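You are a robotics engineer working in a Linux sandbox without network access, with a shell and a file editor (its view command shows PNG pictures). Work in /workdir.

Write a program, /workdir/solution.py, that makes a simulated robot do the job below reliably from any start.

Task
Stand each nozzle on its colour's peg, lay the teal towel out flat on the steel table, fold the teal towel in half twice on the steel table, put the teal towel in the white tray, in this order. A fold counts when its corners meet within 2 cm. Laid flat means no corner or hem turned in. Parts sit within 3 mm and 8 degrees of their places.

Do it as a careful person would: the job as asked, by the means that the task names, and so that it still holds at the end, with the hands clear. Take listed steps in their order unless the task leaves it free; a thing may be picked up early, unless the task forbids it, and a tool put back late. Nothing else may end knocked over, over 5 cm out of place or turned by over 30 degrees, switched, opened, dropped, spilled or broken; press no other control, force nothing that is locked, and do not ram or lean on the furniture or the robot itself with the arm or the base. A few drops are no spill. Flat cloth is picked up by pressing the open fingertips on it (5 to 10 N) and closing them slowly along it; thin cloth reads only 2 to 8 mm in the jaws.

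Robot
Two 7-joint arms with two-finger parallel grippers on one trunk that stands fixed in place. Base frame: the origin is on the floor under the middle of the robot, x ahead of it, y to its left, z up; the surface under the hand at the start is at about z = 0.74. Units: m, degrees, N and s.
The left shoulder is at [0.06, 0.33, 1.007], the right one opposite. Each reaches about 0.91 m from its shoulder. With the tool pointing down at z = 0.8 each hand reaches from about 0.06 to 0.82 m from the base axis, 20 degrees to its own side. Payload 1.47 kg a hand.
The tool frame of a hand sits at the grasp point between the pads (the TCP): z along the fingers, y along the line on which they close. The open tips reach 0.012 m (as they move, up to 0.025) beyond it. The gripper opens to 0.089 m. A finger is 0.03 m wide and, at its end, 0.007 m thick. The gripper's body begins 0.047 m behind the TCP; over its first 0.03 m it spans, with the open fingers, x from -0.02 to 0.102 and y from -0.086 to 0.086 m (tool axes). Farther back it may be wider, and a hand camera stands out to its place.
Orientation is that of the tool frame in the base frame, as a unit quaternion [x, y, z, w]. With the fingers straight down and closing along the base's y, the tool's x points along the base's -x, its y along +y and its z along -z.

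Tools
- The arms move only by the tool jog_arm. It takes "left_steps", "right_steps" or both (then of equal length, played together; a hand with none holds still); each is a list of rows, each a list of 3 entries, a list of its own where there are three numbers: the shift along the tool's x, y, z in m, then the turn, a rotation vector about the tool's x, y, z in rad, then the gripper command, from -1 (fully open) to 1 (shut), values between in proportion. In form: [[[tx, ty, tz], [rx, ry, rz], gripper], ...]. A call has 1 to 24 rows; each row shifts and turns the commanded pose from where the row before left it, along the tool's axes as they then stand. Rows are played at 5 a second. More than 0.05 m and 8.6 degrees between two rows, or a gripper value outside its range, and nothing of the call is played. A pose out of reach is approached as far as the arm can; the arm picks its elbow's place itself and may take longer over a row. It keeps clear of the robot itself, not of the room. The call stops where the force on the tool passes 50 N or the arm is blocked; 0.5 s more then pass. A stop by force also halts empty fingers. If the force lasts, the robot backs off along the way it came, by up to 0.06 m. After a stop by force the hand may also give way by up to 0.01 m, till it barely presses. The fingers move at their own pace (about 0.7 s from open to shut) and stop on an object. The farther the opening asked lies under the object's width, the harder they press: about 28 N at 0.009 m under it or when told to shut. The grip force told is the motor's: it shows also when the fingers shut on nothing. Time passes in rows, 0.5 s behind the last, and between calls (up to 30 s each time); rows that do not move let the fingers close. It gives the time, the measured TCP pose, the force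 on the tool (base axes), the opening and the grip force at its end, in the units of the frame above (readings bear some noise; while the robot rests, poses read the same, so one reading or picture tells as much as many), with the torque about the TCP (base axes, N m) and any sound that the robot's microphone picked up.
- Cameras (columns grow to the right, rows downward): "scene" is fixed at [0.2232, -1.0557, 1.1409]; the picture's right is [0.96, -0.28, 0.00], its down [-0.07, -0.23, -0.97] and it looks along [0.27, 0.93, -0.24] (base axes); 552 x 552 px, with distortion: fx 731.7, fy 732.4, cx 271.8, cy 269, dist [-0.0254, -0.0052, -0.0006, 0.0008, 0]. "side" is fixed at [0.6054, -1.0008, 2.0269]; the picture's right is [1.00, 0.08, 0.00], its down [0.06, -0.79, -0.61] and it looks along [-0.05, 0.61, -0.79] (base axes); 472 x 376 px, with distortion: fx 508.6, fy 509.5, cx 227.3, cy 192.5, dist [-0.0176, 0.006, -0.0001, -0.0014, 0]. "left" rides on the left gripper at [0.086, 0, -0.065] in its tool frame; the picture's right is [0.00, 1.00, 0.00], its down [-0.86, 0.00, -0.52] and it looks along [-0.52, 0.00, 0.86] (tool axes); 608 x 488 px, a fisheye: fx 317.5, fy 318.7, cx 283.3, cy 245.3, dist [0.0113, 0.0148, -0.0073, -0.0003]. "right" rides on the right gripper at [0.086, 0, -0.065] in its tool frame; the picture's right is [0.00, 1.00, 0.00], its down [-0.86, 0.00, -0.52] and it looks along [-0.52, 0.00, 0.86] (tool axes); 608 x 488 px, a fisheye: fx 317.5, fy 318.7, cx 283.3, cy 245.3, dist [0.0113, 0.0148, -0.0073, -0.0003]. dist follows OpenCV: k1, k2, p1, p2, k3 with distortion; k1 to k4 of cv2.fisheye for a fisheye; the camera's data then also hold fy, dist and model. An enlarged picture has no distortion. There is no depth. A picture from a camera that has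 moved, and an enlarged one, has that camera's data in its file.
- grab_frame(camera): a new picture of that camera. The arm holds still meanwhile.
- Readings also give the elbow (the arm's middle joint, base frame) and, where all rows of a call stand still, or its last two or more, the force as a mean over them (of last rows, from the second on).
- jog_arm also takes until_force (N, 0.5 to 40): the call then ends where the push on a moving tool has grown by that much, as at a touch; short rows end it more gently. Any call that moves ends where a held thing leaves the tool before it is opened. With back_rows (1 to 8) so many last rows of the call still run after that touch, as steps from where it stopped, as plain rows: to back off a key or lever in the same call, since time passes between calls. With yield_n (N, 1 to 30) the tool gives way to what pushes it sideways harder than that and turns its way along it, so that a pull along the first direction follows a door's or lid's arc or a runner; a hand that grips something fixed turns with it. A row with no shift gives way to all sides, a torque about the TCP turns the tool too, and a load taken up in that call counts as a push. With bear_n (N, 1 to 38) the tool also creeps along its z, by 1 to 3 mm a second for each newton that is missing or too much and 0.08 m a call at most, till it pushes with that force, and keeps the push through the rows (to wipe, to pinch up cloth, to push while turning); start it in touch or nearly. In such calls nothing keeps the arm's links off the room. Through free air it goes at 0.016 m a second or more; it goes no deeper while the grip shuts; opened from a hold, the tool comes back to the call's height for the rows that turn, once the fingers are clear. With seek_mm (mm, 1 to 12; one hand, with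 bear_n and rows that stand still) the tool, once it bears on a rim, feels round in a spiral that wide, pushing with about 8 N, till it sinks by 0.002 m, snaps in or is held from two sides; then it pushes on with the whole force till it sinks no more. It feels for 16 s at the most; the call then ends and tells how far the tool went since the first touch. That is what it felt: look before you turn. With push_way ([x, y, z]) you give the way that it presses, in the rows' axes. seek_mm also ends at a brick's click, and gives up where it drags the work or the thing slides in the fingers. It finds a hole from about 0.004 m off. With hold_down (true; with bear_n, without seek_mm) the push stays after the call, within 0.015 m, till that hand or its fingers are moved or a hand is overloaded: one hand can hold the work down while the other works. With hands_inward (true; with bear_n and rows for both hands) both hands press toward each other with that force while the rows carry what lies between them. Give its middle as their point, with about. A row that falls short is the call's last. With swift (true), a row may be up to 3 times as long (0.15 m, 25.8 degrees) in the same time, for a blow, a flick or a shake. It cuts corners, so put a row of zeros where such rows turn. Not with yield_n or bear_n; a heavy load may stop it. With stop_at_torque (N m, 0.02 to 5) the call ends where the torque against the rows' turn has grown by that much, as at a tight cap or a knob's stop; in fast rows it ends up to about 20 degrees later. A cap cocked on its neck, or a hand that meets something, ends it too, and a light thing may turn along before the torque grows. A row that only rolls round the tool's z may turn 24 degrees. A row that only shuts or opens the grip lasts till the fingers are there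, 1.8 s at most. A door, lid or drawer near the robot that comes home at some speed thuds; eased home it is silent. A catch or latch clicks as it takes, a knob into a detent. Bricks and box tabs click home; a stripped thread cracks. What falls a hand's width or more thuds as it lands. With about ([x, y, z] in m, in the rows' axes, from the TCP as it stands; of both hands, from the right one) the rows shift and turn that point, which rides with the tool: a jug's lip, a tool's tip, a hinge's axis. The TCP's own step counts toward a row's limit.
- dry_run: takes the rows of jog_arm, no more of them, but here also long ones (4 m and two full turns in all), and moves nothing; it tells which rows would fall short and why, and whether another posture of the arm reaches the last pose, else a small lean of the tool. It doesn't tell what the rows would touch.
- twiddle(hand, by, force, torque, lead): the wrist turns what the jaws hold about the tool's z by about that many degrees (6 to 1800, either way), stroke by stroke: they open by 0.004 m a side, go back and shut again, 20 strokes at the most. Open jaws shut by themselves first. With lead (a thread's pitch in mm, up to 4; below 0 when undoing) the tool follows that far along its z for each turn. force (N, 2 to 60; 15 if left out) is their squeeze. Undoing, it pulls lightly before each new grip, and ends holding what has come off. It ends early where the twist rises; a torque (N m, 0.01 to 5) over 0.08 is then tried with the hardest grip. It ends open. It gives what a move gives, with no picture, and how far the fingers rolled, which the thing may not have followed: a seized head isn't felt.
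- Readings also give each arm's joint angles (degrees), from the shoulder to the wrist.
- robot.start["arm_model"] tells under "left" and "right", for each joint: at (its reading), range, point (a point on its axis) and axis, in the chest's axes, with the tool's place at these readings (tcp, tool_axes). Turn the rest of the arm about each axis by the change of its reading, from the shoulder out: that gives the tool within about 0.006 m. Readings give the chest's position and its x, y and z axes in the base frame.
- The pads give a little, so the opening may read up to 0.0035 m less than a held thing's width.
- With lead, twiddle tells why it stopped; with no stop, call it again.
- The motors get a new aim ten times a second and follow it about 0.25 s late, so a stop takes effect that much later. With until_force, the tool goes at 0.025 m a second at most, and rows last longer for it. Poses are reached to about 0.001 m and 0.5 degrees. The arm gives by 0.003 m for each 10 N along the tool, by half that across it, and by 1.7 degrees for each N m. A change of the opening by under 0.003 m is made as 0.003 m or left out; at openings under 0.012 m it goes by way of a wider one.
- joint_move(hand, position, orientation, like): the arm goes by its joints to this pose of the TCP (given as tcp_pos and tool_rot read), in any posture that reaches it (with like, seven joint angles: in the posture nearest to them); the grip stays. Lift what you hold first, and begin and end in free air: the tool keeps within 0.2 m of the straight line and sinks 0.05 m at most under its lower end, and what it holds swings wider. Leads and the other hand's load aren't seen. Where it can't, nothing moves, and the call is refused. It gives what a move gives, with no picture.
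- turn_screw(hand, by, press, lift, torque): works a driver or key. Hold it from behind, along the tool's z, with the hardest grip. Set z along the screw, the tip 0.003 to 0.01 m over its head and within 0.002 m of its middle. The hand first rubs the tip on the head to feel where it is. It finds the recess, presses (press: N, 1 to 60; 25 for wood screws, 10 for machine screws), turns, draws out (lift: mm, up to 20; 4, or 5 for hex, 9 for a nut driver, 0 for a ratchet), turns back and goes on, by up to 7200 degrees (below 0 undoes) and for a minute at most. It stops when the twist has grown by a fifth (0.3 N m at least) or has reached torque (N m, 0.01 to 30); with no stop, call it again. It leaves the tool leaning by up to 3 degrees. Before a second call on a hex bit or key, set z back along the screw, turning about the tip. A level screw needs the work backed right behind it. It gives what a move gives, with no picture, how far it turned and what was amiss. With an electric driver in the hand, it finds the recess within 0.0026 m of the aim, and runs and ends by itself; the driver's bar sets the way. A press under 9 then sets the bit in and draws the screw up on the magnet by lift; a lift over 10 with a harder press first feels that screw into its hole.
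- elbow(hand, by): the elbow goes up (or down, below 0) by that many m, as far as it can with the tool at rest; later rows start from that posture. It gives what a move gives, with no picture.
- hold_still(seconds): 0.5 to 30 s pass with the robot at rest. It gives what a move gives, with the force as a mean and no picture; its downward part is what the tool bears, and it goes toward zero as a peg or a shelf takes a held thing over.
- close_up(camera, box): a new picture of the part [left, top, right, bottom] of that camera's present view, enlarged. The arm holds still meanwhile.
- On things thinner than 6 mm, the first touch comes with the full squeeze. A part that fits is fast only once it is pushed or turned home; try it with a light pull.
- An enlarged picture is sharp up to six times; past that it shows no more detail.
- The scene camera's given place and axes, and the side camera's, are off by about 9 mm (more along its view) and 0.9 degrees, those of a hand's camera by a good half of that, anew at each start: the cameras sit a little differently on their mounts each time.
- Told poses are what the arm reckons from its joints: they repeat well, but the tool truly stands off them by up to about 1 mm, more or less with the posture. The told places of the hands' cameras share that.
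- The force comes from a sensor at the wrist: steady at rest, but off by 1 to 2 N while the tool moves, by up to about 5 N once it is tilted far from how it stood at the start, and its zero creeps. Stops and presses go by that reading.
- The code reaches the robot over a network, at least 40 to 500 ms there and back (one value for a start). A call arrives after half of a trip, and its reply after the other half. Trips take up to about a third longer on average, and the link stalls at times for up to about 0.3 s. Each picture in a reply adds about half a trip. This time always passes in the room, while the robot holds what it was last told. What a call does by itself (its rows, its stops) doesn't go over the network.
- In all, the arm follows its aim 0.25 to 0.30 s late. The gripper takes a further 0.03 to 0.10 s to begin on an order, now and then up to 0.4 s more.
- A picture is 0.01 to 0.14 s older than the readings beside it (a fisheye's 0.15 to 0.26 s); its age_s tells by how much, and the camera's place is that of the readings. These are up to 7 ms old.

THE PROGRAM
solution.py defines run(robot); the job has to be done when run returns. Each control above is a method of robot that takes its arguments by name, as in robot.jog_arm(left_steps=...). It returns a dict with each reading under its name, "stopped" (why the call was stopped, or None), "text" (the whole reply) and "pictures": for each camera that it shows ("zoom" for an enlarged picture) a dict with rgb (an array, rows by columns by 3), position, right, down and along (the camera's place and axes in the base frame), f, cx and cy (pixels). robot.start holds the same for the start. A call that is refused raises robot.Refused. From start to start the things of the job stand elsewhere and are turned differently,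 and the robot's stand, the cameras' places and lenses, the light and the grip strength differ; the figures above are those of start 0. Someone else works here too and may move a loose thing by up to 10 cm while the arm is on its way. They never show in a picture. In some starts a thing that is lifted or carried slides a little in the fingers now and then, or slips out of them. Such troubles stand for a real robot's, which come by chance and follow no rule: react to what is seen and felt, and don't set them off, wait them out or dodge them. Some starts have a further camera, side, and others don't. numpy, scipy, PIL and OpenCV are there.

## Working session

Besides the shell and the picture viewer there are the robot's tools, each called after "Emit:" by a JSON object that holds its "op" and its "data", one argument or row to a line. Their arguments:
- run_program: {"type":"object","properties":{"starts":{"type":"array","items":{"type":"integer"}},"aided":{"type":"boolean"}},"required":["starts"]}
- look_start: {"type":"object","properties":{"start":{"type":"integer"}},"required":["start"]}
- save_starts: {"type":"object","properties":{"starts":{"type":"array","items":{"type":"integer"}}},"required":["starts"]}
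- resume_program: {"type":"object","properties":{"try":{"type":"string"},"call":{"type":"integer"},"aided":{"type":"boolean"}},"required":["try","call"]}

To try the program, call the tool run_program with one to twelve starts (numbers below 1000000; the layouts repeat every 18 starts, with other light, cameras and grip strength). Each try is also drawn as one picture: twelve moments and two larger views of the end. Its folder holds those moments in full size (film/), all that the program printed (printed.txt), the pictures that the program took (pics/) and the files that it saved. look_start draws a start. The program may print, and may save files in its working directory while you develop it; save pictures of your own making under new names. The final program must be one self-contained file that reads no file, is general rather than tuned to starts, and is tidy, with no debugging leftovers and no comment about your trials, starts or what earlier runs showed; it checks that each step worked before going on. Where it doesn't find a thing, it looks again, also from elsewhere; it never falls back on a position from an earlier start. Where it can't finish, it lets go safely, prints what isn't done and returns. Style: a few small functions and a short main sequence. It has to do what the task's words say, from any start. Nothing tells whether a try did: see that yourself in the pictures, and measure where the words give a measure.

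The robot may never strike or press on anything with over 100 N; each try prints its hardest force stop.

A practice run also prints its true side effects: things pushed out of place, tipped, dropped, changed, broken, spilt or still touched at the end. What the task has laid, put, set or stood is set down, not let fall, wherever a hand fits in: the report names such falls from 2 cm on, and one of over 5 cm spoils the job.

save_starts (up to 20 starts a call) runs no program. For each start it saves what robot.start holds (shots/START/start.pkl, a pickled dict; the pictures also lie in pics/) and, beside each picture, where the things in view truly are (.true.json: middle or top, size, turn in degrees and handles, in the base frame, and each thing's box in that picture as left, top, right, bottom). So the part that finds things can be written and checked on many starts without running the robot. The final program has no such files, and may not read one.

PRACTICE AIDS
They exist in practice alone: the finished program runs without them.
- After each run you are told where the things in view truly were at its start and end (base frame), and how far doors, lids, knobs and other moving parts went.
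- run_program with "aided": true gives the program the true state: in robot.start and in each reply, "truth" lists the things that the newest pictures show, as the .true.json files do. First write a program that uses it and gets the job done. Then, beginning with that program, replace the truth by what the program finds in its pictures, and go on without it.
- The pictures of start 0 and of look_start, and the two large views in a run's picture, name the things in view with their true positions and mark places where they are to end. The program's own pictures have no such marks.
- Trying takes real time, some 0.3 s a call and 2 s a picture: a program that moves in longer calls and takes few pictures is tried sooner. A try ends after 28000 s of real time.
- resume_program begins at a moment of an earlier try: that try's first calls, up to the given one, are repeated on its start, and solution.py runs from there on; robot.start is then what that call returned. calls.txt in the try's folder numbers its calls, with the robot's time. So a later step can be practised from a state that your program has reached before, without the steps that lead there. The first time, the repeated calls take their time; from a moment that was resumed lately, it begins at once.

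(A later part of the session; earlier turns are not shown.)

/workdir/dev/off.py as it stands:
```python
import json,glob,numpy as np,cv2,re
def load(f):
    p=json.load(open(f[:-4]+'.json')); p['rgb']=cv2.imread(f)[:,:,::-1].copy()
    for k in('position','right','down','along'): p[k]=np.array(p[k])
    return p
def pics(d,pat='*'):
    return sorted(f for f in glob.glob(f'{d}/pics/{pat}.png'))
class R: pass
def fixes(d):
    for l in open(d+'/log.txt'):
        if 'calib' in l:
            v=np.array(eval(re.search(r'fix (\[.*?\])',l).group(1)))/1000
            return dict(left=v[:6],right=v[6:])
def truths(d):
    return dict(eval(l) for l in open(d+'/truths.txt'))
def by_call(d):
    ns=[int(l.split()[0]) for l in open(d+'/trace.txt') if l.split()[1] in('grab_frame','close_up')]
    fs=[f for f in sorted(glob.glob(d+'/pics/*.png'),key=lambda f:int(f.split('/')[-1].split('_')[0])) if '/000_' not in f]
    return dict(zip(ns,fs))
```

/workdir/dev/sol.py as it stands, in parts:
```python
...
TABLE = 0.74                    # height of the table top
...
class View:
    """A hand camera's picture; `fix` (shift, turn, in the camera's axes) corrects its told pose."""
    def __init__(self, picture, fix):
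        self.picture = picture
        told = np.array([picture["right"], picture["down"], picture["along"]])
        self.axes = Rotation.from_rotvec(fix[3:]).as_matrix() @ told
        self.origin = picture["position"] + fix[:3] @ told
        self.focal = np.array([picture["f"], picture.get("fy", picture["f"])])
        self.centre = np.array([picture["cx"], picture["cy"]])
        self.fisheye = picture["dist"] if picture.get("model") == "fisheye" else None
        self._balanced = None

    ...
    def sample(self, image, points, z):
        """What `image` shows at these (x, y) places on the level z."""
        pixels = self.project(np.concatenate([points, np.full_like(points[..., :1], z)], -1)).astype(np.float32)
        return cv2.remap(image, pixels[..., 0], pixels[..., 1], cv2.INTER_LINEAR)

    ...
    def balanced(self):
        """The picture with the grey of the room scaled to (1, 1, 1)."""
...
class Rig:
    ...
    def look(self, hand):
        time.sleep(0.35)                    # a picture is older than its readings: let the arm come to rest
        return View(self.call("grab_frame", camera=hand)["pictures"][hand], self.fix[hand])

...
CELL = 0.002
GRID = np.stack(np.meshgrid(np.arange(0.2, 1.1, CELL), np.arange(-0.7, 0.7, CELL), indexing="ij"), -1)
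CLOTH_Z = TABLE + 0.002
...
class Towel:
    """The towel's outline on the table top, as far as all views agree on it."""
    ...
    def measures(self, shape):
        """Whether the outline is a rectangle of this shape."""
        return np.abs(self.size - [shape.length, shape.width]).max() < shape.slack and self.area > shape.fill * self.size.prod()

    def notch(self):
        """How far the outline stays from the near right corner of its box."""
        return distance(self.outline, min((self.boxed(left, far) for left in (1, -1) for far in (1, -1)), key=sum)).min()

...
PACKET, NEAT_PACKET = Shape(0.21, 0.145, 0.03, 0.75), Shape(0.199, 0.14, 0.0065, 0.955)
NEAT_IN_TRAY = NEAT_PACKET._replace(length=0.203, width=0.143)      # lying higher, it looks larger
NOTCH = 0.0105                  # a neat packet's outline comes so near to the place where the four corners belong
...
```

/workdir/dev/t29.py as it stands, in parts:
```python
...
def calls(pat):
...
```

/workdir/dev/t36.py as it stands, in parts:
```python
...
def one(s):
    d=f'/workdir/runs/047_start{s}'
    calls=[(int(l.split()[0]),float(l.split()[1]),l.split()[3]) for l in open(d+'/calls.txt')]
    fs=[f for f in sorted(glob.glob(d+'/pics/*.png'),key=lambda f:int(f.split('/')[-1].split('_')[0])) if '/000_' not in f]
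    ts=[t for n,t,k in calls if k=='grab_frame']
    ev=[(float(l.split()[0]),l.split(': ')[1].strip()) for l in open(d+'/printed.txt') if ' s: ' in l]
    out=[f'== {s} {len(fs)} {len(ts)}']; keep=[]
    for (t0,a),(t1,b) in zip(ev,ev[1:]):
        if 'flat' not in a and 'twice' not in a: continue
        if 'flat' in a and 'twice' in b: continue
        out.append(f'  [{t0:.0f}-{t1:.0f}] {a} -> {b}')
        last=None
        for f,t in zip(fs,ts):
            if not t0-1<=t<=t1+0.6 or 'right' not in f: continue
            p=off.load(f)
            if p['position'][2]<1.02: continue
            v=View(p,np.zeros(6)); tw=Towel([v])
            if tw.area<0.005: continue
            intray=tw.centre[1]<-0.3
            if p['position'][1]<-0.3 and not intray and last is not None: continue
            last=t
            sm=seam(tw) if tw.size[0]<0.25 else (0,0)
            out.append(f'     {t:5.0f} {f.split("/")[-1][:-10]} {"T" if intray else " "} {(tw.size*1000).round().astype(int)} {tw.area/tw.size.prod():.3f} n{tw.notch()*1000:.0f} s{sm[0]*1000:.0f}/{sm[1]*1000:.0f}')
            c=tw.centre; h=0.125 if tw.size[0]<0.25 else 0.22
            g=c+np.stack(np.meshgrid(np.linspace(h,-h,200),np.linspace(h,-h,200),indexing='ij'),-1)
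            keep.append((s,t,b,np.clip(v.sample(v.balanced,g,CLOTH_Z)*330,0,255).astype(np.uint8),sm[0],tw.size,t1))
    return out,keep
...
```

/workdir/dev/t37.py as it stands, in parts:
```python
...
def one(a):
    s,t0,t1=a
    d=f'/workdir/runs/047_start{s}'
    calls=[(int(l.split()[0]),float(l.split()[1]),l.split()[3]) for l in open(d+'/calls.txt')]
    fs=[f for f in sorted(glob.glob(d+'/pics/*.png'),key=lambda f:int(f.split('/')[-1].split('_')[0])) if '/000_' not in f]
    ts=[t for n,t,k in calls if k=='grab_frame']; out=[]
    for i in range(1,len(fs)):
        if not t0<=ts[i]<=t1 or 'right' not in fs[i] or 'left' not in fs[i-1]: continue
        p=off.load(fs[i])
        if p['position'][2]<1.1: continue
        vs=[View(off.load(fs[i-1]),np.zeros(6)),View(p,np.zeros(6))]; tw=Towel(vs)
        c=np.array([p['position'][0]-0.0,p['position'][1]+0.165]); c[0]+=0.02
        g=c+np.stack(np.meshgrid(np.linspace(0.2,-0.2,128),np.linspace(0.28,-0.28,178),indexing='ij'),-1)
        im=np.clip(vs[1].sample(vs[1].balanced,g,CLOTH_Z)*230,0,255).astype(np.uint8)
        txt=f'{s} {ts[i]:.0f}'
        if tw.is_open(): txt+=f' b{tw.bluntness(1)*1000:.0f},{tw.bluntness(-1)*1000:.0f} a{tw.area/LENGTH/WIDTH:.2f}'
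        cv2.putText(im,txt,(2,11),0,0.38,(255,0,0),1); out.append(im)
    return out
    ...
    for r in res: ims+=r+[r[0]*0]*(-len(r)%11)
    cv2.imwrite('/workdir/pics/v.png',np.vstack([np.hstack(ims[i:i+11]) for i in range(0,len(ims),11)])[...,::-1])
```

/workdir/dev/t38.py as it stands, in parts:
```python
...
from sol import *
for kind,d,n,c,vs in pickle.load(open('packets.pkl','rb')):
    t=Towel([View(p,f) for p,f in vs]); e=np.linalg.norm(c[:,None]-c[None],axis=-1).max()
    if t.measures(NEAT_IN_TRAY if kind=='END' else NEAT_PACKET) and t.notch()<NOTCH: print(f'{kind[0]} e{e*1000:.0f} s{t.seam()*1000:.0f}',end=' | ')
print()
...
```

Emit:
{"op": "run_program", "data": {
  "starts": [144,145,146,147,148,149,150,151,152,153,154,155]
}}

```text
start 144: the program ran to its end; ended at 1010 s after 503 calls; force stops 0; side effects: none; picture: runs/049_start144/film.png
truly, at the start (base frame, m): red flow nozzle middle [0.508, 0.223, 0.762], turned -17.0 degrees; yellow flow nozzle middle [0.687, 0.114, 0.762], turned -131.0 degrees; green flow nozzle middle [0.502, 0.321, 0.762], turned 97.0 degrees; blue flow nozzle middle [0.498, 0.133, 0.762], turned 19.0 degrees; teal towel middle [0.648, -0.072, 0.758], its own corners [[0.592, -0.059, 0.741], [0.521, -0.165, 0.741], [0.639, -0.17, 0.764], [0.765, 0.013, 0.741]], 34% lying open; white tray top [0.615, -0.365, 0.744], turned -90.0 degrees
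truly, at the end (base frame, m): red flow nozzle middle [0.59, 0.336, 0.772], turned -17.0 degrees; yellow flow nozzle middle [0.59, 0.282, 0.772], turned 106.0 degrees; green flow nozzle middle [0.59, 0.228, 0.772], turned 98.0 degrees; blue flow nozzle middle [0.591, 0.174, 0.772], turned 18.0 degrees; teal towel middle [0.608, -0.373, 0.748], its own corners [[0.514, -0.438, 0.751], [0.513, -0.432, 0.751], [0.52, -0.447, 0.748], [0.516, -0.439, 0.749]], 28% lying open; steel table top [0.735, -0.05, 0.74], turned -90.0 degrees; white tray top [0.615, -0.369, 0.744], turned -90.0 degrees; white tray middle [0.615, -0.369, 0.752], turned -90.0 degrees; bench multimeter range knob middle [0.629, -0.638, 0.949], turned to 0.0 degrees (shut 0.0, open 180.0); cordless soldering iron middle [0.402, -0.68, 0.909], turned -6.0 degrees
truly, parts that move: bench multimeter range knob turns from 0 (shut) to 180 (open) degrees: 0 at the start, 0 to 0 on the way, 0 at the end
  160 s: nozzles on their pegs
  794 s: the towel lies flat
  876 s: the towel is folded twice
  987 s: the towel lies square in the tray

start 145: the program ran to its end; ended at 685 s after 323 calls; force stops 0; side effects: none; picture: runs/049_start145/film.png
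truly, at the start (base frame, m): red flow nozzle middle [0.52, 0.223, 0.762], turned 56.0 degrees; yellow flow nozzle middle [0.599, 0.421, 0.762], turned 132.0 degrees; green flow nozzle middle [0.503, 0.281, 0.762], turned -149.0 degrees; blue flow nozzle middle [0.661, 0.227, 0.762], turned 146.0 degrees; teal towel middle [0.637, -0.069, 0.761], its own corners [[0.581, -0.064, 0.741], [0.526, -0.116, 0.761], [0.616, -0.151, 0.746], [0.713, -0.047, 0.796]], 26% lying open; steel table top [0.735, -0.05, 0.74], turned -90.0 degrees; white tray top [0.615, -0.365, 0.744], turned -90.0 degrees; white tray middle [0.615, -0.365, 0.752], turned -90.0 degrees
truly, at the end (base frame, m): red flow nozzle middle [0.59, 0.336, 0.772], turned 56.0 degrees; yellow flow nozzle middle [0.59, 0.282, 0.772], turned 133.0 degrees; green flow nozzle middle [0.591, 0.227, 0.772], turned -149.0 degrees; blue flow nozzle middle [0.591, 0.174, 0.772], turned 146.0 degrees; teal towel middle [0.606, -0.377, 0.747], its own corners [[0.52, -0.449, 0.745], [0.513, -0.447, 0.745], [0.512, -0.439, 0.749], [0.511, -0.437, 0.75]], 27% lying open; steel table top [0.735, -0.05, 0.74], turned -90.0 degrees; white tray top [0.614, -0.372, 0.744], turned -90.0 degrees; white tray middle [0.614, -0.372, 0.752], turned -90.0 degrees; bench multimeter range knob middle [0.629, -0.638, 0.949], turned to 0.0 degrees (shut 0.0, open 180.0); cordless soldering iron middle [0.402, -0.68, 0.909], turned -6.0 degrees
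truly, parts that move: bench multimeter range knob turns from 0 (shut) to 180 (open) degrees: 0 at the start, 0 to 0 on the way, 0 at the end
  117 s: nozzles on their pegs
  507 s: the towel lies flat
  584 s: the towel is folded twice
  660 s: the towel lies square in the tray

start 146: the program ran to its end; ended at 1020 s after 564 calls; force stops 0; side effects: none; picture: runs/049_start146/film.png
truly, at the start (base frame, m): red flow nozzle middle [0.455, 0.295, 0.762], turned -86.0 degrees; yellow flow nozzle middle [0.472, 0.504, 0.762], turned -88.0 degrees; green flow nozzle middle [0.47, 0.398, 0.762], turned -141.0 degrees; blue flow nozzle middle [0.602, 0.534, 0.762], turned 27.0 degrees; teal towel middle [0.622, 0.03, 0.759], its own corners [[0.569, 0.037, 0.741], [0.513, -0.012, 0.763], [0.607, -0.059, 0.741], [0.755, 0.074, 0.741]], 27% lying open; steel table top [0.685, 0.05, 0.74], turned -90.0 degrees; white tray top [0.565, -0.265, 0.744], turned -90.0 degrees; white tray middle [0.565, -0.265, 0.752], turned -90.0 degrees
truly, at the end (base frame, m): red flow nozzle middle [0.539, 0.435, 0.772], turned -86.0 degrees; yellow flow nozzle middle [0.54, 0.383, 0.772], turned -89.0 degrees; green flow nozzle middle [0.541, 0.327, 0.772], turned -141.0 degrees; blue flow nozzle middle [0.541, 0.274, 0.772], turned 27.0 degrees; teal towel middle [0.546, 0.034, 0.744], its own corners [[0.597, -0.151, 0.742], [0.428, -0.146, 0.75], [0.431, 0.229, 0.746], [0.578, 0.212, 0.747]], 75% lying open; steel table top [0.685, 0.05, 0.74], turned -90.0 degrees; white tray top [0.564, -0.271, 0.744], turned -92.0 degrees; white tray middle [0.564, -0.271, 0.752], turned -92.0 degrees; bench multimeter range knob middle [0.579, -0.538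, 0.949], turned to 0.0 degrees (shut 0.0, open 180.0); cordless soldering iron middle [0.352, -0.58, 0.909], turned -6.0 degrees; reel of solder middle [0.36, -0.65, 0.911], turned -90.0 degrees
truly, parts that move: bench multimeter range knob turns from 0 (shut) to 180 (open) degrees: 0 at the start, 0 to 0 on the way, 0 at the end
   90 s: nozzles on their pegs
  599 s: the towel lies flat
  667 s: the towel is folded twice
  763 s: the layers lie askew, starting over
 1015 s: stopped, as the time for the towel is used up. Not done: towel laid flat, folded twice and put in the tray

start 147: the program ran to its end; ended at 725 s after 345 calls; force stops 0; side effects: none; picture: runs/049_start147/film.png
truly, at the start (base frame, m): red flow nozzle middle [0.454, 0.302, 0.762], turned -29.0 degrees; yellow flow nozzle middle [0.479, 0.218, 0.762], turned -18.0 degrees; green flow nozzle middle [0.478, 0.17, 0.762], turned 177.0 degrees; blue flow nozzle middle [0.471, 0.113, 0.762], turned 170.0 degrees; teal towel middle [0.635, -0.034, 0.759], its own corners [[0.594, -0.055, 0.741], [0.586, -0.169, 0.741], [0.659, -0.111, 0.769], [0.711, 0.063, 0.741]], 29% lying open; steel table top [0.685, -0.05, 0.74], turned -90.0 degrees; white tray top [0.565, -0.365, 0.744], turned -90.0 degrees
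truly, at the end (base frame, m): red flow nozzle middle [0.54, 0.336, 0.772], turned -29.0 degrees; yellow flow nozzle middle [0.54, 0.281, 0.772], turned -18.0 degrees; green flow nozzle middle [0.541, 0.228, 0.772], turned 177.0 degrees; blue flow nozzle middle [0.541, 0.174, 0.772], turned 171.0 degrees; teal towel middle [0.561, -0.367, 0.747], its own corners [[0.471, -0.437, 0.745], [0.466, -0.431, 0.746], [0.464, -0.427, 0.747], [0.464, -0.424, 0.749]], 26% lying open; steel table top [0.685, -0.05, 0.74], turned -90.0 degrees; white tray top [0.565, -0.365, 0.744], turned -90.0 degrees; white tray middle [0.565, -0.365, 0.752], turned -90.0 degrees; bench multimeter range knob middle [0.579, -0.638, 0.949], turned to 0.0 degrees (shut 0.0, open 180.0)
truly, parts that move: bench multimeter range knob turns from 0 (shut) to 180 (open) degrees: 0 at the start, 0 to 0 on the way, 0 at the end
  109 s: nozzles on their pegs
  553 s: the towel lies flat
  626 s: the towel is folded twice
  702 s: the towel lies square in the tray

start 148: the program ran to its end; ended at 1024 s after 611 calls; force stops 0; side effects: none; picture: runs/049_start148/film.png
truly, at the start (base frame, m): red flow nozzle middle [0.451, 0.119, 0.762], turned -81.0 degrees; yellow flow nozzle middle [0.449, 0.305, 0.762], turned 35.0 degrees; green flow nozzle middle [0.572, 0.403, 0.762], turned -21.0 degrees; blue flow nozzle middle [0.44, 0.241, 0.762], turned 55.0 degrees; teal towel middle [0.641, -0.079, 0.757], its own corners [[0.59, -0.061, 0.741], [0.557, -0.184, 0.741], [0.627, -0.207, 0.741], [0.743, -0.018, 0.741]], 35% lying open; steel table top [0.685, -0.05, 0.74], turned -90.0 degrees; white tray top [0.565, -0.365, 0.744], turned -90.0 degrees;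 white tray middle [0.565, -0.365, 0.752], turned -90.0 degrees
truly, at the end (base frame, m): red flow nozzle middle [0.539, 0.336, 0.772], turned -75.0 degrees; yellow flow nozzle middle [0.539, 0.282, 0.772], turned 36.0 degrees; green flow nozzle middle [0.54, 0.229, 0.772], turned 15.0 degrees; blue flow nozzle middle [0.541, 0.174, 0.772], turned 55.0 degrees; teal towel middle [0.505, -0.074, 0.743], its own corners [[0.443, 0.123, 0.742], [0.445, 0.121, 0.741], [0.445, -0.255, 0.741], [0.452, -0.248, 0.753]], 48% lying open; steel table top [0.685, -0.05, 0.74], turned -90.0 degrees; white tray top [0.565, -0.376, 0.744], turned -90.0 degrees; white tray middle [0.565, -0.376, 0.752], turned -90.0 degrees; bench multimeter range knob middle [0.579, -0.638, 0.949], turned to 0.0 degrees (shut 0.0, open 180.0)
truly, parts that move: bench multimeter range knob turns from 0 (shut) to 180 (open) degrees: 0 at the start, 0 to 0 on the way, 0 at the end
  135 s: nozzles on their pegs
  328 s: the towel lies flat
  390 s: the towel is folded twice
  597 s: the layers lie askew, starting over
  975 s: the towel lies flat
 1020 s: stopped, as the time for the towel is used up. Not done: towel laid flat, folded twice and put in the tray

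start 149: the program ran to its end; ended at 452 s after 265 calls; force stops 0; side effects: none; picture: runs/049_start149/film.png
truly, at the start (base frame, m): red flow nozzle middle [0.558, 0.416, 0.762], turned 67.0 degrees; yellow flow nozzle middle [0.392, 0.169, 0.762], turned -164.0 degrees; green flow nozzle middle [0.422, 0.32, 0.762], turned 140.0 degrees; blue flow nozzle middle [0.407, 0.232, 0.762], turned 162.0 degrees; teal towel middle [0.579, -0.021, 0.762], its own corners [[0.531, -0.014, 0.741], [0.5, -0.122, 0.741], [0.57, -0.111, 0.741], [0.701, 0.064, 0.741]], 29% lying open; steel table top [0.635, -0.05, 0.74], turned -90.0 degrees; white tray top [0.515, -0.365, 0.744], turned -90.0 degrees; white tray middle [0.515, -0.365, 0.752], turned -90.0 degrees
truly, at the end (base frame, m): red flow nozzle middle [0.49, 0.337, 0.772], turned 66.0 degrees; yellow flow nozzle middle [0.49, 0.281, 0.772], turned -164.0 degrees; green flow nozzle middle [0.491, 0.228, 0.772], turned 140.0 degrees; blue flow nozzle middle [0.491, 0.174, 0.772], turned 162.0 degrees; teal towel middle [0.511, -0.371, 0.748], its own corners [[0.417, -0.433, 0.746], [0.417, -0.434, 0.745], [0.415, -0.438, 0.75], [0.414, -0.436, 0.748]], 26% lying open; steel table top [0.635, -0.05, 0.74], turned -90.0 degrees; white tray top [0.516, -0.366, 0.744], turned -90.0 degrees; white tray middle [0.516, -0.366, 0.752], turned -90.0 degrees; bench multimeter range knob middle [0.529, -0.638, 0.949], turned to 0.0 degrees (shut 0.0, open 180.0)
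truly, parts that move: bench multimeter range knob turns from 0 (shut) to 180 (open) degrees: 0 at the start, 0 to 0 on the way, 0 at the end
   99 s: nozzles on their pegs
  270 s: the towel lies flat
  334 s: the towel is folded twice
  432 s: the towel lies square in the tray

start 150: the program ran to its end; ended at 1051 s after 581 calls; force stops 0; side effects: none; picture: runs/049_start150/film.png
truly, at the start (base frame, m): red flow nozzle middle [0.412, 0.389, 0.762], turned -8.0 degrees; yellow flow nozzle middle [0.49, 0.384, 0.762], turned 162.0 degrees; green flow nozzle middle [0.477, 0.226, 0.762], turned -67.0 degrees; blue flow nozzle middle [0.454, 0.284, 0.762], turned -94.0 degrees; teal towel middle [0.636, -0.061, 0.762], its own corners [[0.584, -0.056, 0.741], [0.565, -0.156, 0.741], [0.653, -0.118, 0.742], [0.747, 0.047, 0.741]], 31% lying open; steel table top [0.685, -0.05, 0.74], turned -90.0 degrees; white tray top [0.565, -0.365, 0.744], turned -90.0 degrees; white tray middle [0.565, -0.365, 0.752], turned -90.0 degrees
truly, at the end (base frame, m): red flow nozzle middle [0.539, 0.337, 0.772], turned -9.0 degrees; yellow flow nozzle middle [0.54, 0.283, 0.772], turned 163.0 degrees; green flow nozzle middle [0.541, 0.229, 0.772], turned -68.0 degrees; blue flow nozzle middle [0.541, 0.174, 0.772], turned -94.0 degrees; teal towel middle [0.607, -0.068, 0.744], its own corners [[0.664, -0.237, 0.789], [0.471, -0.162, 0.741], [0.677, 0.163, 0.743], [0.478, 0.011, 0.755]], 56% lying open; steel table top [0.685, -0.05, 0.74], turned -90.0 degrees; white tray top [0.566, -0.37, 0.744], turned -91.0 degrees; white tray middle [0.566, -0.37, 0.752], turned -91.0 degrees; bench multimeter range knob middle [0.579, -0.638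, 0.949], turned to 0.0 degrees (shut 0.0, open 180.0)
truly, parts that move: bench multimeter range knob turns from 0 (shut) to 180 (open) degrees: 0 at the start, 0 to 0 on the way, 0 at the end
   84 s: nozzles on their pegs
  851 s: the towel lies flat
  884 s: the layers lie askew, starting over
 1046 s: stopped, as the time for the towel is used up. Not done: towel laid flat, folded twice and put in the tray

start 151: the program ran to its end; ended at 1039 s after 565 calls; force stops 0; side effects: none; picture: runs/049_start151/film.png
truly, at the start (base frame, m): red flow nozzle middle [0.419, 0.269, 0.762], turned 77.0 degrees; yellow flow nozzle middle [0.561, 0.27, 0.762], turned -36.0 degrees; green flow nozzle middle [0.422, 0.199, 0.762], turned -99.0 degrees; blue flow nozzle middle [0.373, 0.344, 0.762], turned 17.0 degrees; teal towel middle [0.534, 0.033, 0.759], its own corners [[0.476, 0.027, 0.741], [0.473, -0.086, 0.741], [0.542, -0.053, 0.762], [0.631, 0.151, 0.741]], 31% lying open; steel table top [0.635, 0.0, 0.74], turned -90.0 degrees; white tray top [0.515, -0.315, 0.744], turned -90.0 degrees; white tray middle [0.515, -0.315, 0.752], turned -90.0 degrees
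truly, at the end (base frame, m): red flow nozzle middle [0.49, 0.385, 0.772], turned 76.0 degrees; yellow flow nozzle middle [0.489, 0.331, 0.772], turned -36.0 degrees; green flow nozzle middle [0.491, 0.278, 0.772], turned -99.0 degrees; blue flow nozzle middle [0.49, 0.223, 0.772], turned 16.0 degrees; teal towel middle [0.513, -0.317, 0.748], its own corners [[0.415, -0.379, 0.748], [0.432, -0.364, 0.773], [0.424, -0.386, 0.745], [0.415, -0.379, 0.746]], 26% lying open; steel table top [0.635, 0.0, 0.74], turned -90.0 degrees; white tray top [0.517, -0.319, 0.744], turned -90.0 degrees; white tray middle [0.517, -0.319, 0.752], turned -90.0 degrees; bench multimeter range knob middle [0.529, -0.588, 0.949], turned to 0.0 degrees (shut 0.0, open 180.0); cordless soldering iron middle [0.302, -0.63, 0.909], turned -6.0 degrees
truly, parts that move: bench multimeter range knob turns from 0 (shut) to 180 (open) degrees: 0 at the start, 0 to 0 on the way, 0 at the end
   91 s: nozzles on their pegs
  829 s: the towel lies flat
  895 s: the towel is folded twice
 1021 s: the towel lies square in the tray

start 152: the program ran to its end; ended at 524 s after 326 calls; force stops 0; side effects: none; picture: runs/049_start152/film.png
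truly, at the start (base frame, m): red flow nozzle middle [0.389, 0.36, 0.762], turned -161.0 degrees; yellow flow nozzle middle [0.467, 0.163, 0.762], turned 143.0 degrees; green flow nozzle middle [0.467, 0.485, 0.762], turned -126.0 degrees; blue flow nozzle middle [0.417, 0.454, 0.762], turned 87.0 degrees; teal towel middle [0.587, 0.005, 0.761], its own corners [[0.543, -0.003, 0.741], [0.545, -0.133, 0.741], [0.636, -0.086, 0.742], [0.531, 0.056, 0.752]], 26% lying open; steel table top [0.635, 0.0, 0.74], turned -90.0 degrees; white tray top [0.515, -0.315, 0.744], turned -90.0 degrees; white tray middle [0.515, -0.315, 0.752], turned -90.0 degrees
truly, at the end (base frame, m): red flow nozzle middle [0.49, 0.386, 0.772], turned -162.0 degrees; yellow flow nozzle middle [0.491, 0.333, 0.772], turned 149.0 degrees; green flow nozzle middle [0.491, 0.279, 0.772], turned -123.0 degrees; blue flow nozzle middle [0.49, 0.225, 0.772], turned 88.0 degrees; teal towel middle [0.508, -0.321, 0.748], its own corners [[0.414, -0.384, 0.749], [0.415, -0.385, 0.745], [0.414, -0.383, 0.751], [0.409, -0.382, 0.75]], 26% lying open; steel table top [0.635, 0.0, 0.74], turned -90.0 degrees; white tray top [0.514, -0.317, 0.744], turned -90.0 degrees; white tray middle [0.514, -0.317, 0.752], turned -90.0 degrees; bench multimeter range knob middle [0.529, -0.588, 0.949], turned to 0.0 degrees (shut 0.0, open 180.0); cordless soldering iron middle [0.302, -0.63, 0.909], turned -6.0 degrees
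truly, parts that move: bench multimeter range knob turns from 0 (shut) to 180 (open) degrees: 0 at the start, 0 to 0 on the way, 0 at the end
   93 s: nozzles on their pegs
  377 s: the towel lies flat
  442 s: the towel is folded twice
  506 s: the towel lies square in the tray

start 153: the program ran to its end; ended at 1024 s after 604 calls; force stops 0; side effects: none; picture: runs/049_start153/film.png
truly, at the start (base frame, m): red flow nozzle middle [0.368, 0.346, 0.762], turned 87.0 degrees; yellow flow nozzle middle [0.353, 0.177, 0.762], turned 102.0 degrees; green flow nozzle middle [0.327, 0.288, 0.762], turned -72.0 degrees; blue flow nozzle middle [0.525, 0.152, 0.762], turned 106.0 degrees; teal towel middle [0.513, -0.079, 0.759], its own corners [[0.466, -0.067, 0.741], [0.412, -0.176, 0.741], [0.498, -0.184, 0.741], [0.535, -0.035, 0.81]], 28% lying open; steel table top [0.585, -0.05, 0.74], turned -90.0 degrees; white tray top [0.465, -0.365, 0.744], turned -90.0 degrees; white tray middle [0.465, -0.365, 0.752], turned -90.0 degrees
truly, at the end (base frame, m): red flow nozzle middle [0.439, 0.336, 0.772], turned 87.0 degrees; yellow flow nozzle middle [0.439, 0.282, 0.772], turned 105.0 degrees; green flow nozzle middle [0.441, 0.227, 0.772], turned -72.0 degrees; blue flow nozzle middle [0.44, 0.174, 0.772], turned 106.0 degrees; teal towel middle [0.414, -0.179, 0.745], its own corners [[0.32, -0.244, 0.741], [0.305, -0.237, 0.741], [0.332, -0.24, 0.742], [0.338, -0.242, 0.741]], 27% lying open; steel table top [0.585, -0.05, 0.74], turned -90.0 degrees; white tray top [0.466, -0.365, 0.744], turned -90.0 degrees; white tray middle [0.466, -0.365, 0.752], turned -90.0 degrees; bench multimeter range knob middle [0.479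, -0.638, 0.949], turned to 0.0 degrees (shut 0.0, open 180.0)
truly, parts that move: bench multimeter range knob turns from 0 (shut) to 180 (open) degrees: 0 at the start, 0 to 0 on the way, 0 at the end
   99 s: nozzles on their pegs
  393 s: the towel lies flat
  454 s: the towel is folded twice
  609 s: the layers lie askew, starting over
  948 s: the towel lies flat
 1020 s: stopped, as the time for the towel is used up. Not done: towel laid flat, folded twice and put in the tray

start 154: the program ran to its end; ended at 1029 s after 509 calls; force stops 0; side effects: none; picture: runs/049_start154/film.png
truly, at the start (base frame, m): red flow nozzle middle [0.516, 0.21, 0.762], turned 70.0 degrees; yellow flow nozzle middle [0.346, 0.194, 0.762], turned -46.0 degrees; green flow nozzle middle [0.359, 0.3, 0.762], turned -140.0 degrees; blue flow nozzle middle [0.344, 0.112, 0.762], turned 57.0 degrees; teal towel middle [0.532, 0.004, 0.759], its own corners [[0.476, 0.003, 0.741], [0.438, -0.102, 0.741], [0.54, -0.09, 0.741], [0.562, 0.047, 0.776]], 32% lying open; steel table top [0.585, -0.05, 0.74], turned -90.0 degrees; white tray top [0.465, -0.365, 0.744], turned -90.0 degrees; white tray middle [0.465, -0.365, 0.752], turned -90.0 degrees
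truly, at the end (base frame, m): red flow nozzle middle [0.439, 0.335, 0.772], turned 71.0 degrees; yellow flow nozzle middle [0.439, 0.282, 0.772], turned -46.0 degrees; green flow nozzle middle [0.44, 0.228, 0.772], turned -139.0 degrees; blue flow nozzle middle [0.44, 0.173, 0.772], turned 57.0 degrees; teal towel middle [0.444, -0.073, 0.743], its own corners [[0.588, 0.111, 0.741], [0.324, 0.112, 0.759], [0.309, -0.249, 0.742], [0.566, -0.248, 0.741]], 92% lying open; steel table top [0.585, -0.05, 0.74], turned -90.0 degrees; white tray top [0.465, -0.369, 0.744], turned -90.0 degrees; white tray middle [0.465, -0.369, 0.752], turned -90.0 degrees; bench multimeter range knob middle [0.479, -0.638, 0.949], turned to 0.0 degrees (shut 0.0, open 180.0)
truly, parts that move: bench multimeter range knob turns from 0 (shut) to 180 (open) degrees: 0 at the start, 0 to 0 on the way, 0 at the end
  121 s: nozzles on their pegs
  290 s: the towel lies flat
  369 s: the towel is folded twice
  482 s: the layers lie askew, starting over
 1022 s: stopped, as the time for the towel is used up. Not done: towel laid flat, folded twice and put in the tray

start 155: the program ran to its end; ended at 470 s after 277 calls; force stops 0; side effects: none; picture: runs/049_start155/film.png
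truly, at the start (base frame, m): red flow nozzle middle [0.509, 0.322, 0.762], turned 158.0 degrees; yellow flow nozzle middle [0.477, 0.247, 0.762], turned 104.0 degrees; green flow nozzle middle [0.477, 0.17, 0.762], turned 45.0 degrees; blue flow nozzle middle [0.482, 0.382, 0.762], turned -98.0 degrees; teal towel middle [0.635, -0.014, 0.755], its own corners [[0.581, -0.004, 0.741], [0.536, -0.121, 0.741], [0.635, -0.141, 0.741], [0.797, 0.061, 0.741]], 40% lying open; steel table top [0.735, 0.0, 0.74], turned -90.0 degrees; white tray top [0.615, -0.315, 0.744], turned -90.0 degrees; white tray middle [0.615, -0.315, 0.752], turned -90.0 degrees
truly, at the end (base frame, m): red flow nozzle middle [0.59, 0.386, 0.772], turned 159.0 degrees; yellow flow nozzle middle [0.589, 0.331, 0.772], turned 85.0 degrees; green flow nozzle middle [0.591, 0.277, 0.772], turned 45.0 degrees; blue flow nozzle middle [0.589, 0.224, 0.772], turned -97.0 degrees; teal towel middle [0.606, -0.326, 0.747], its own corners [[0.509, -0.386, 0.747], [0.511, -0.386, 0.745], [0.509, -0.388, 0.75], [0.507, -0.388, 0.748]], 27% lying open; steel table top [0.735, 0.0, 0.74], turned -90.0 degrees; white tray top [0.615, -0.32, 0.744], turned -90.0 degrees; white tray middle [0.615, -0.32, 0.752], turned -90.0 degrees; bench multimeter range knob middle [0.629, -0.588, 0.949], turned to 0.0 degrees (shut 0.0, open 180.0); cordless soldering iron middle [0.402, -0.63, 0.909], turned -6.0 degrees
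truly, parts that move: bench multimeter range knob turns from 0 (shut) to 180 (open) degrees: 0 at the start, 0 to 0 on the way, 0 at the end
  141 s: nozzles on their pegs
  322 s: the towel lies flat
  387 s: the towel is folded twice
  452 s: the towel lies square in the tray
```

```bash
cp /workdir/dev/final_v2.py /workdir/solution.py; grep -n "^TIME_LIMIT" /workdir/solution.py
```

```text
1027:TIME_LIMIT = 7200               # s on the robot's clock, after which the towel is given up
```

```bash
cd /workdir/dev && timeout 100 python - <<'E'
import off, glob, cv2, numpy as np, pickle
from sol import *
def alt(t):
    view=t.views[-1]
    level=np.log(view.sample(view.balanced[...,1:].mean(-1),GRID,CLOTH_Z)+0.01)
    g=ndimage.gaussian_gradient_magnitude(level,1); d=ndimage.distance_transform_edt(t.mask)*CELL
    return [round(1000*np.percentile(g[(d>i)&(GRID[...,0]<t.centre[0]+0.01)],p)) for i,p in((0.011,97),(0.011,99.5),(0.011,100),(0.009,99.7))]
tiles=[]
for r,s in [('049',s) for s in (151,144,145,147,149,152,155)]+[('047',s) for s in (132,133,135,137,138,140,141,142)]:
    fs=sorted(glob.glob(f'/workdir/runs/{r}_start{s}/pics/*_right.png'),key=lambda f:int(f.split('/')[-1].split('_')[0]))
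    v=View(off.load(fs[-2]),np.zeros(6)); t=Towel([v]); print(s,alt(t),round(t.notch()*1000),end='; ')
    g=t.centre+np.stack(np.meshgrid(np.arange(0.125,-0.125,-0.0007),np.arange(0.095,-0.095,-0.0007),indexing='ij'),-1)
    im=np.clip(v.sample(v.picture['rgb'],g,TABLE+0.01)*1.6,0,255).astype(np.uint8); cv2.putText(im,str(s),(3,18),0,0.55,(255,0,0),2); tiles.append(im)
print()
for kind,d,n,c,vs in pickle.load(open('packets.pkl','rb')):
    t=Towel([View(p,f) for p,f in vs]); e=np.linalg.norm(c[:,None]-c[None],axis=-1).max()
    if t.measures(NEAT_IN_TRAY if kind=='END' else NEAT_PACKET) and t.notch()<NOTCH: print(f'e{e*1000:.0f}',alt(t)[1:],end=' | ')
rows=[np.hstack(tiles[:7])]; W=rows[0].shape[1]
for r,s in (('049',144),('049',148),('049',155),('047',134),('047',136),('047',137),('047',138)):
    d=f'/workdir/runs/{r}_start{s}'; end=float(open(d+'/printed.txt').read().split()[0])
    ts=[float(l.split()[1]) for l in open(d+'/calls.txt') if 'grab_frame' in l]
    fs=[f for f in sorted(glob.glob(d+'/pics/*.png'),key=lambda f:int(f.split('/')[-1].split('_')[0])) if '/000_' not in f]
    ims=[]
    for f,t in zip(fs,ts):
        if t>end+1 or t<18 or 'left' not in f: continue
        p=off.load(f)
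        if p['position'][2]<1.03: continue
        im=cv2.resize(p['rgb'][20:260,130:490],(238,158),interpolation=cv2.INTER_AREA); cv2.putText(im,f'{s} {t:.0f}',(3,12),0,0.45,(255,0,0),1); ims.append(im)
    row=np.hstack(ims[:8]); rows.append(np.pad(row,((0,0),(0,max(W-row.shape[1],0)),(0,0)))[:,:W])
cv2.imwrite('/workdir/pics/v.png',np.vstack(rows)[...,::-1])
E
```

```text
151 [22, 32, 38, 38] 6; 144 [23, 30, 40, 47] 10; 145 [18, 42, 69, 85] 6; 147 [20, 26, 37, 38] 8; 149 [20, 25, 37, 27] 5; 152 [13, 16, 23, 19] 4; 155 [13, 17, 21, 18] 4; 132 [13, 16, 19, 17] 5; 133 [17, 20, 25, 21] 5; 135 [22, 27, 38, 30] 5; 137 [15, 19, 23, 21] 6; 138 [15, 18, 22, 19] 4; 140 [14, 18, 26, 20] 6; 141 [18, 22, 30, 23] 4; 142 [17, 21, 26, 25] 9; 
e20 [16, 18, 16] | e12 [24, 30, 40] | e12 [19, 25, 21] | e7 [21, 26, 22] | e23 [16, 20, 17] | e11 [20, 24, 26] | e19 [40, 81, 68] | e10 [16, 22, 20] | e14 [25, 35, 27] | e16 [24, 30, 39] | e6 [15, 18, 15] | e7 [16, 17, 16] | e12 [17, 21, 20] | e10 [17, 22, 18] | e17 [20, 24, 22] | e12 [17, 21, 18] | e16 [18, 20, 19] | e12 [20, 25, 21] | e10 [21, 27, 23] | e6 [21, 26, 24] | e5 [20, 25, 22] | e10 [16, 22, 17] | e7 [16, 21, 16] | e14 [17, 20, 18] | e10 [17, 22, 18] | e10 [20, 35, 29] | e9 [22, 26, 24] | e12 [22, 29, 32] | e8 [25, 31, 30] | e8 [27, 35, 29] | e7 [18, 23, 19] | e5 [17, 24, 21] | e16 [21, 30, 24] | e17 [24, 31, 26] | e9 [18, 22, 18] | e7 [17, 21, 18] | e17 [22, 80, 73] | e18 [27, 41, 37] | e17 [28, 40, 62] | e16 [26, 52, 51] | e16 [27, 79, 67] | e17 [28, 73, 66] | e13 [17, 20, 30] | 
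```

View /workdir/pics/v.png

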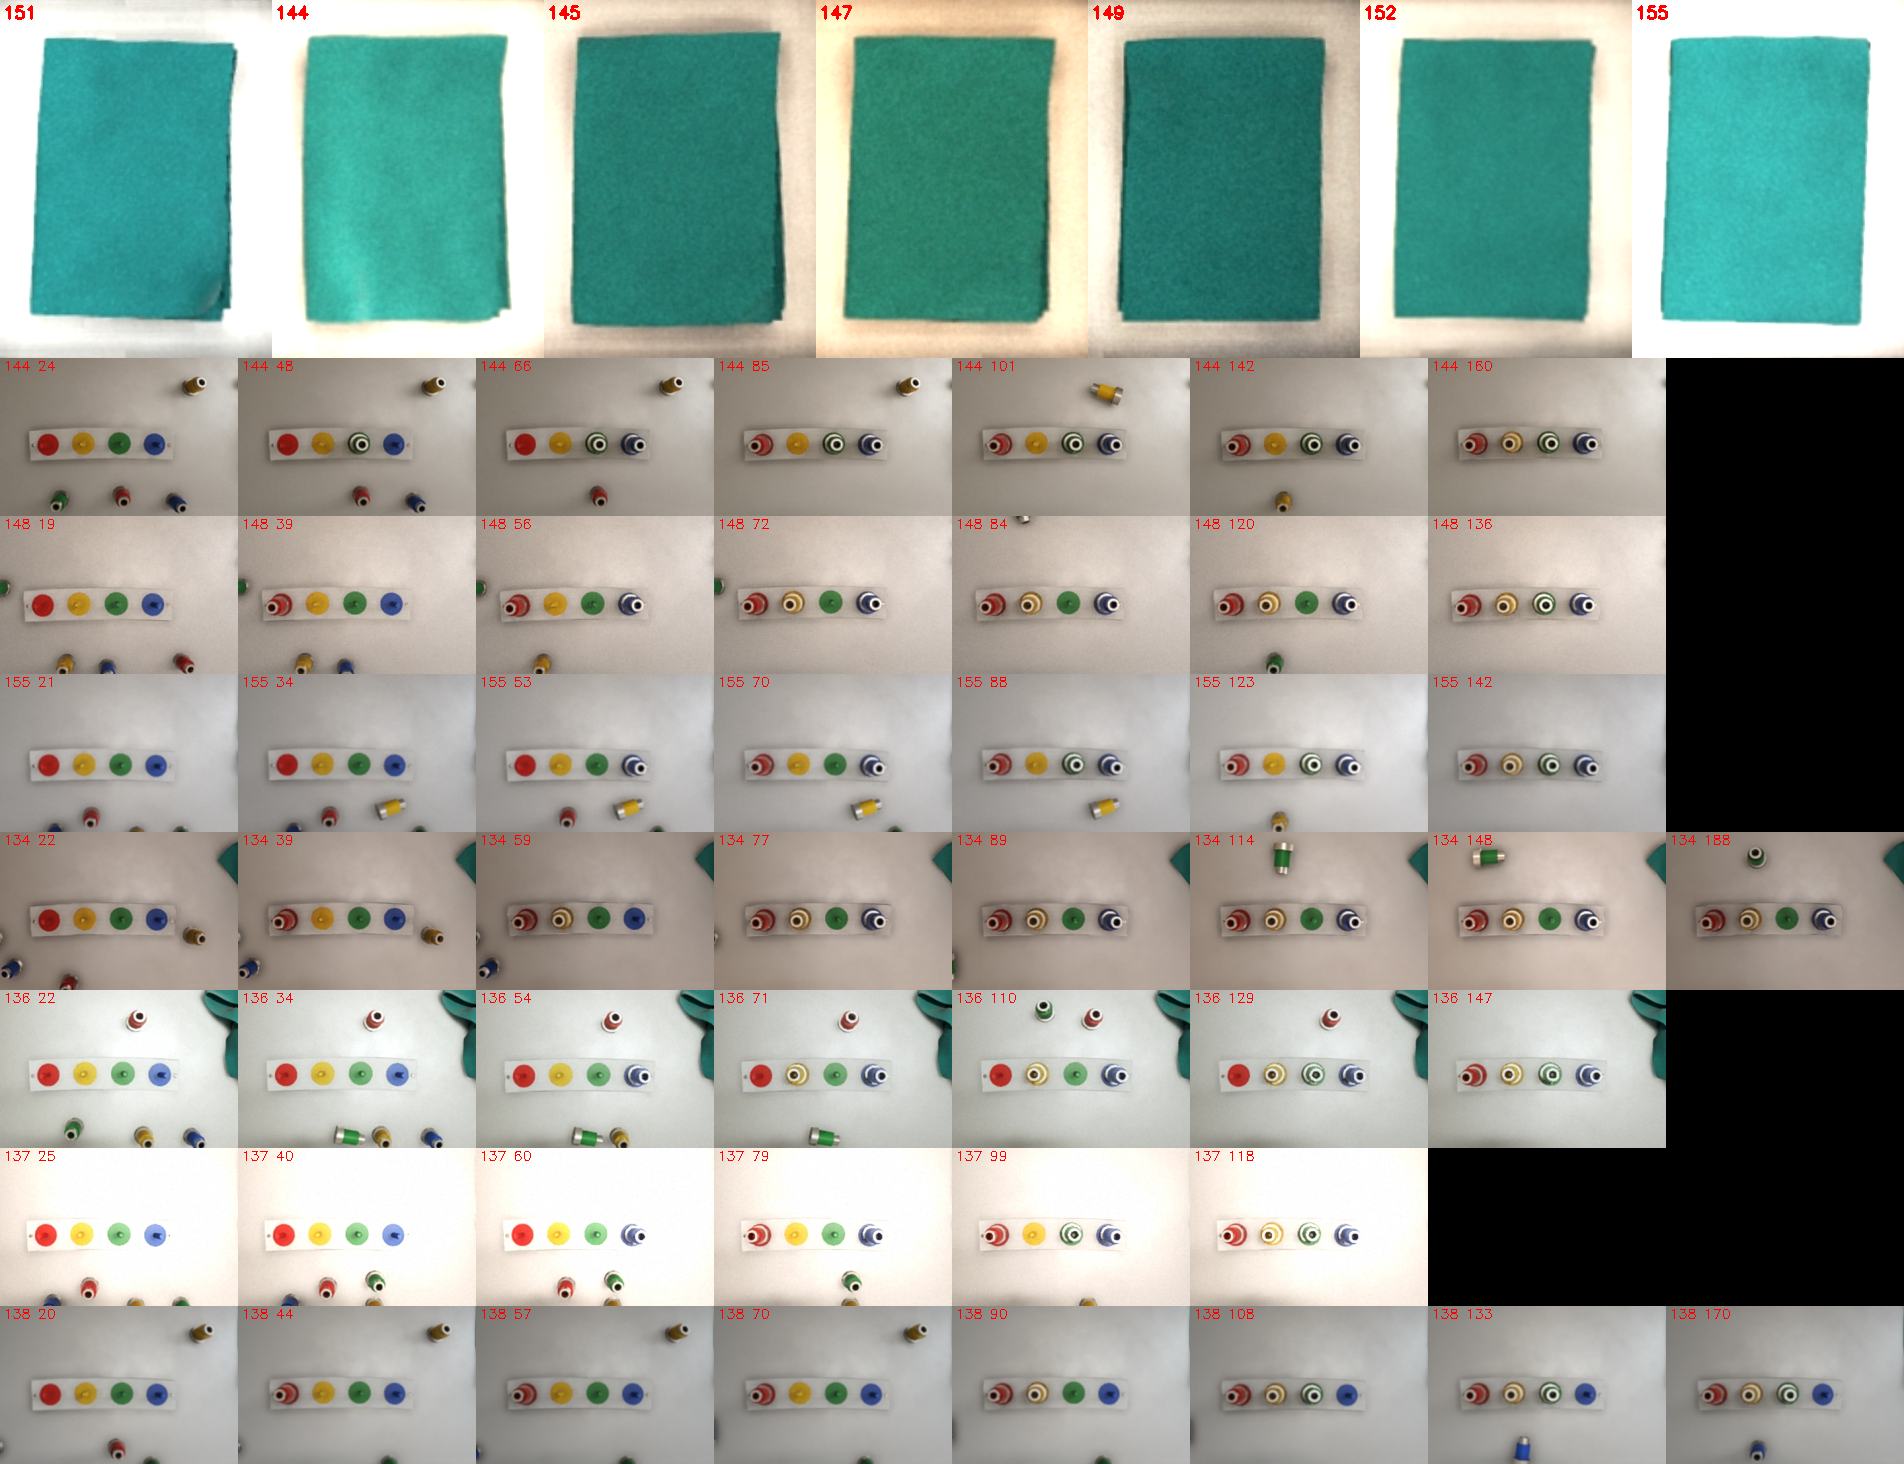

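```bash
cd /workdir && python -c "import ast,solution; print('imports', callable(solution.run))" && diff runs/049_start155/solution.py solution.py; grep -n -E "#D|truth|pickle|imwrite|[^_a-z]open\(|start [0-9]" solution.py; wc -l solution.py
```

```text
imports True
1027c1027
< TIME_LIMIT = 1000               # s on the robot's clock, after which the towel is given up
---
> TIME_LIMIT = 7200               # s on the robot's clock, after which the towel is given up
1403 solution.py
```

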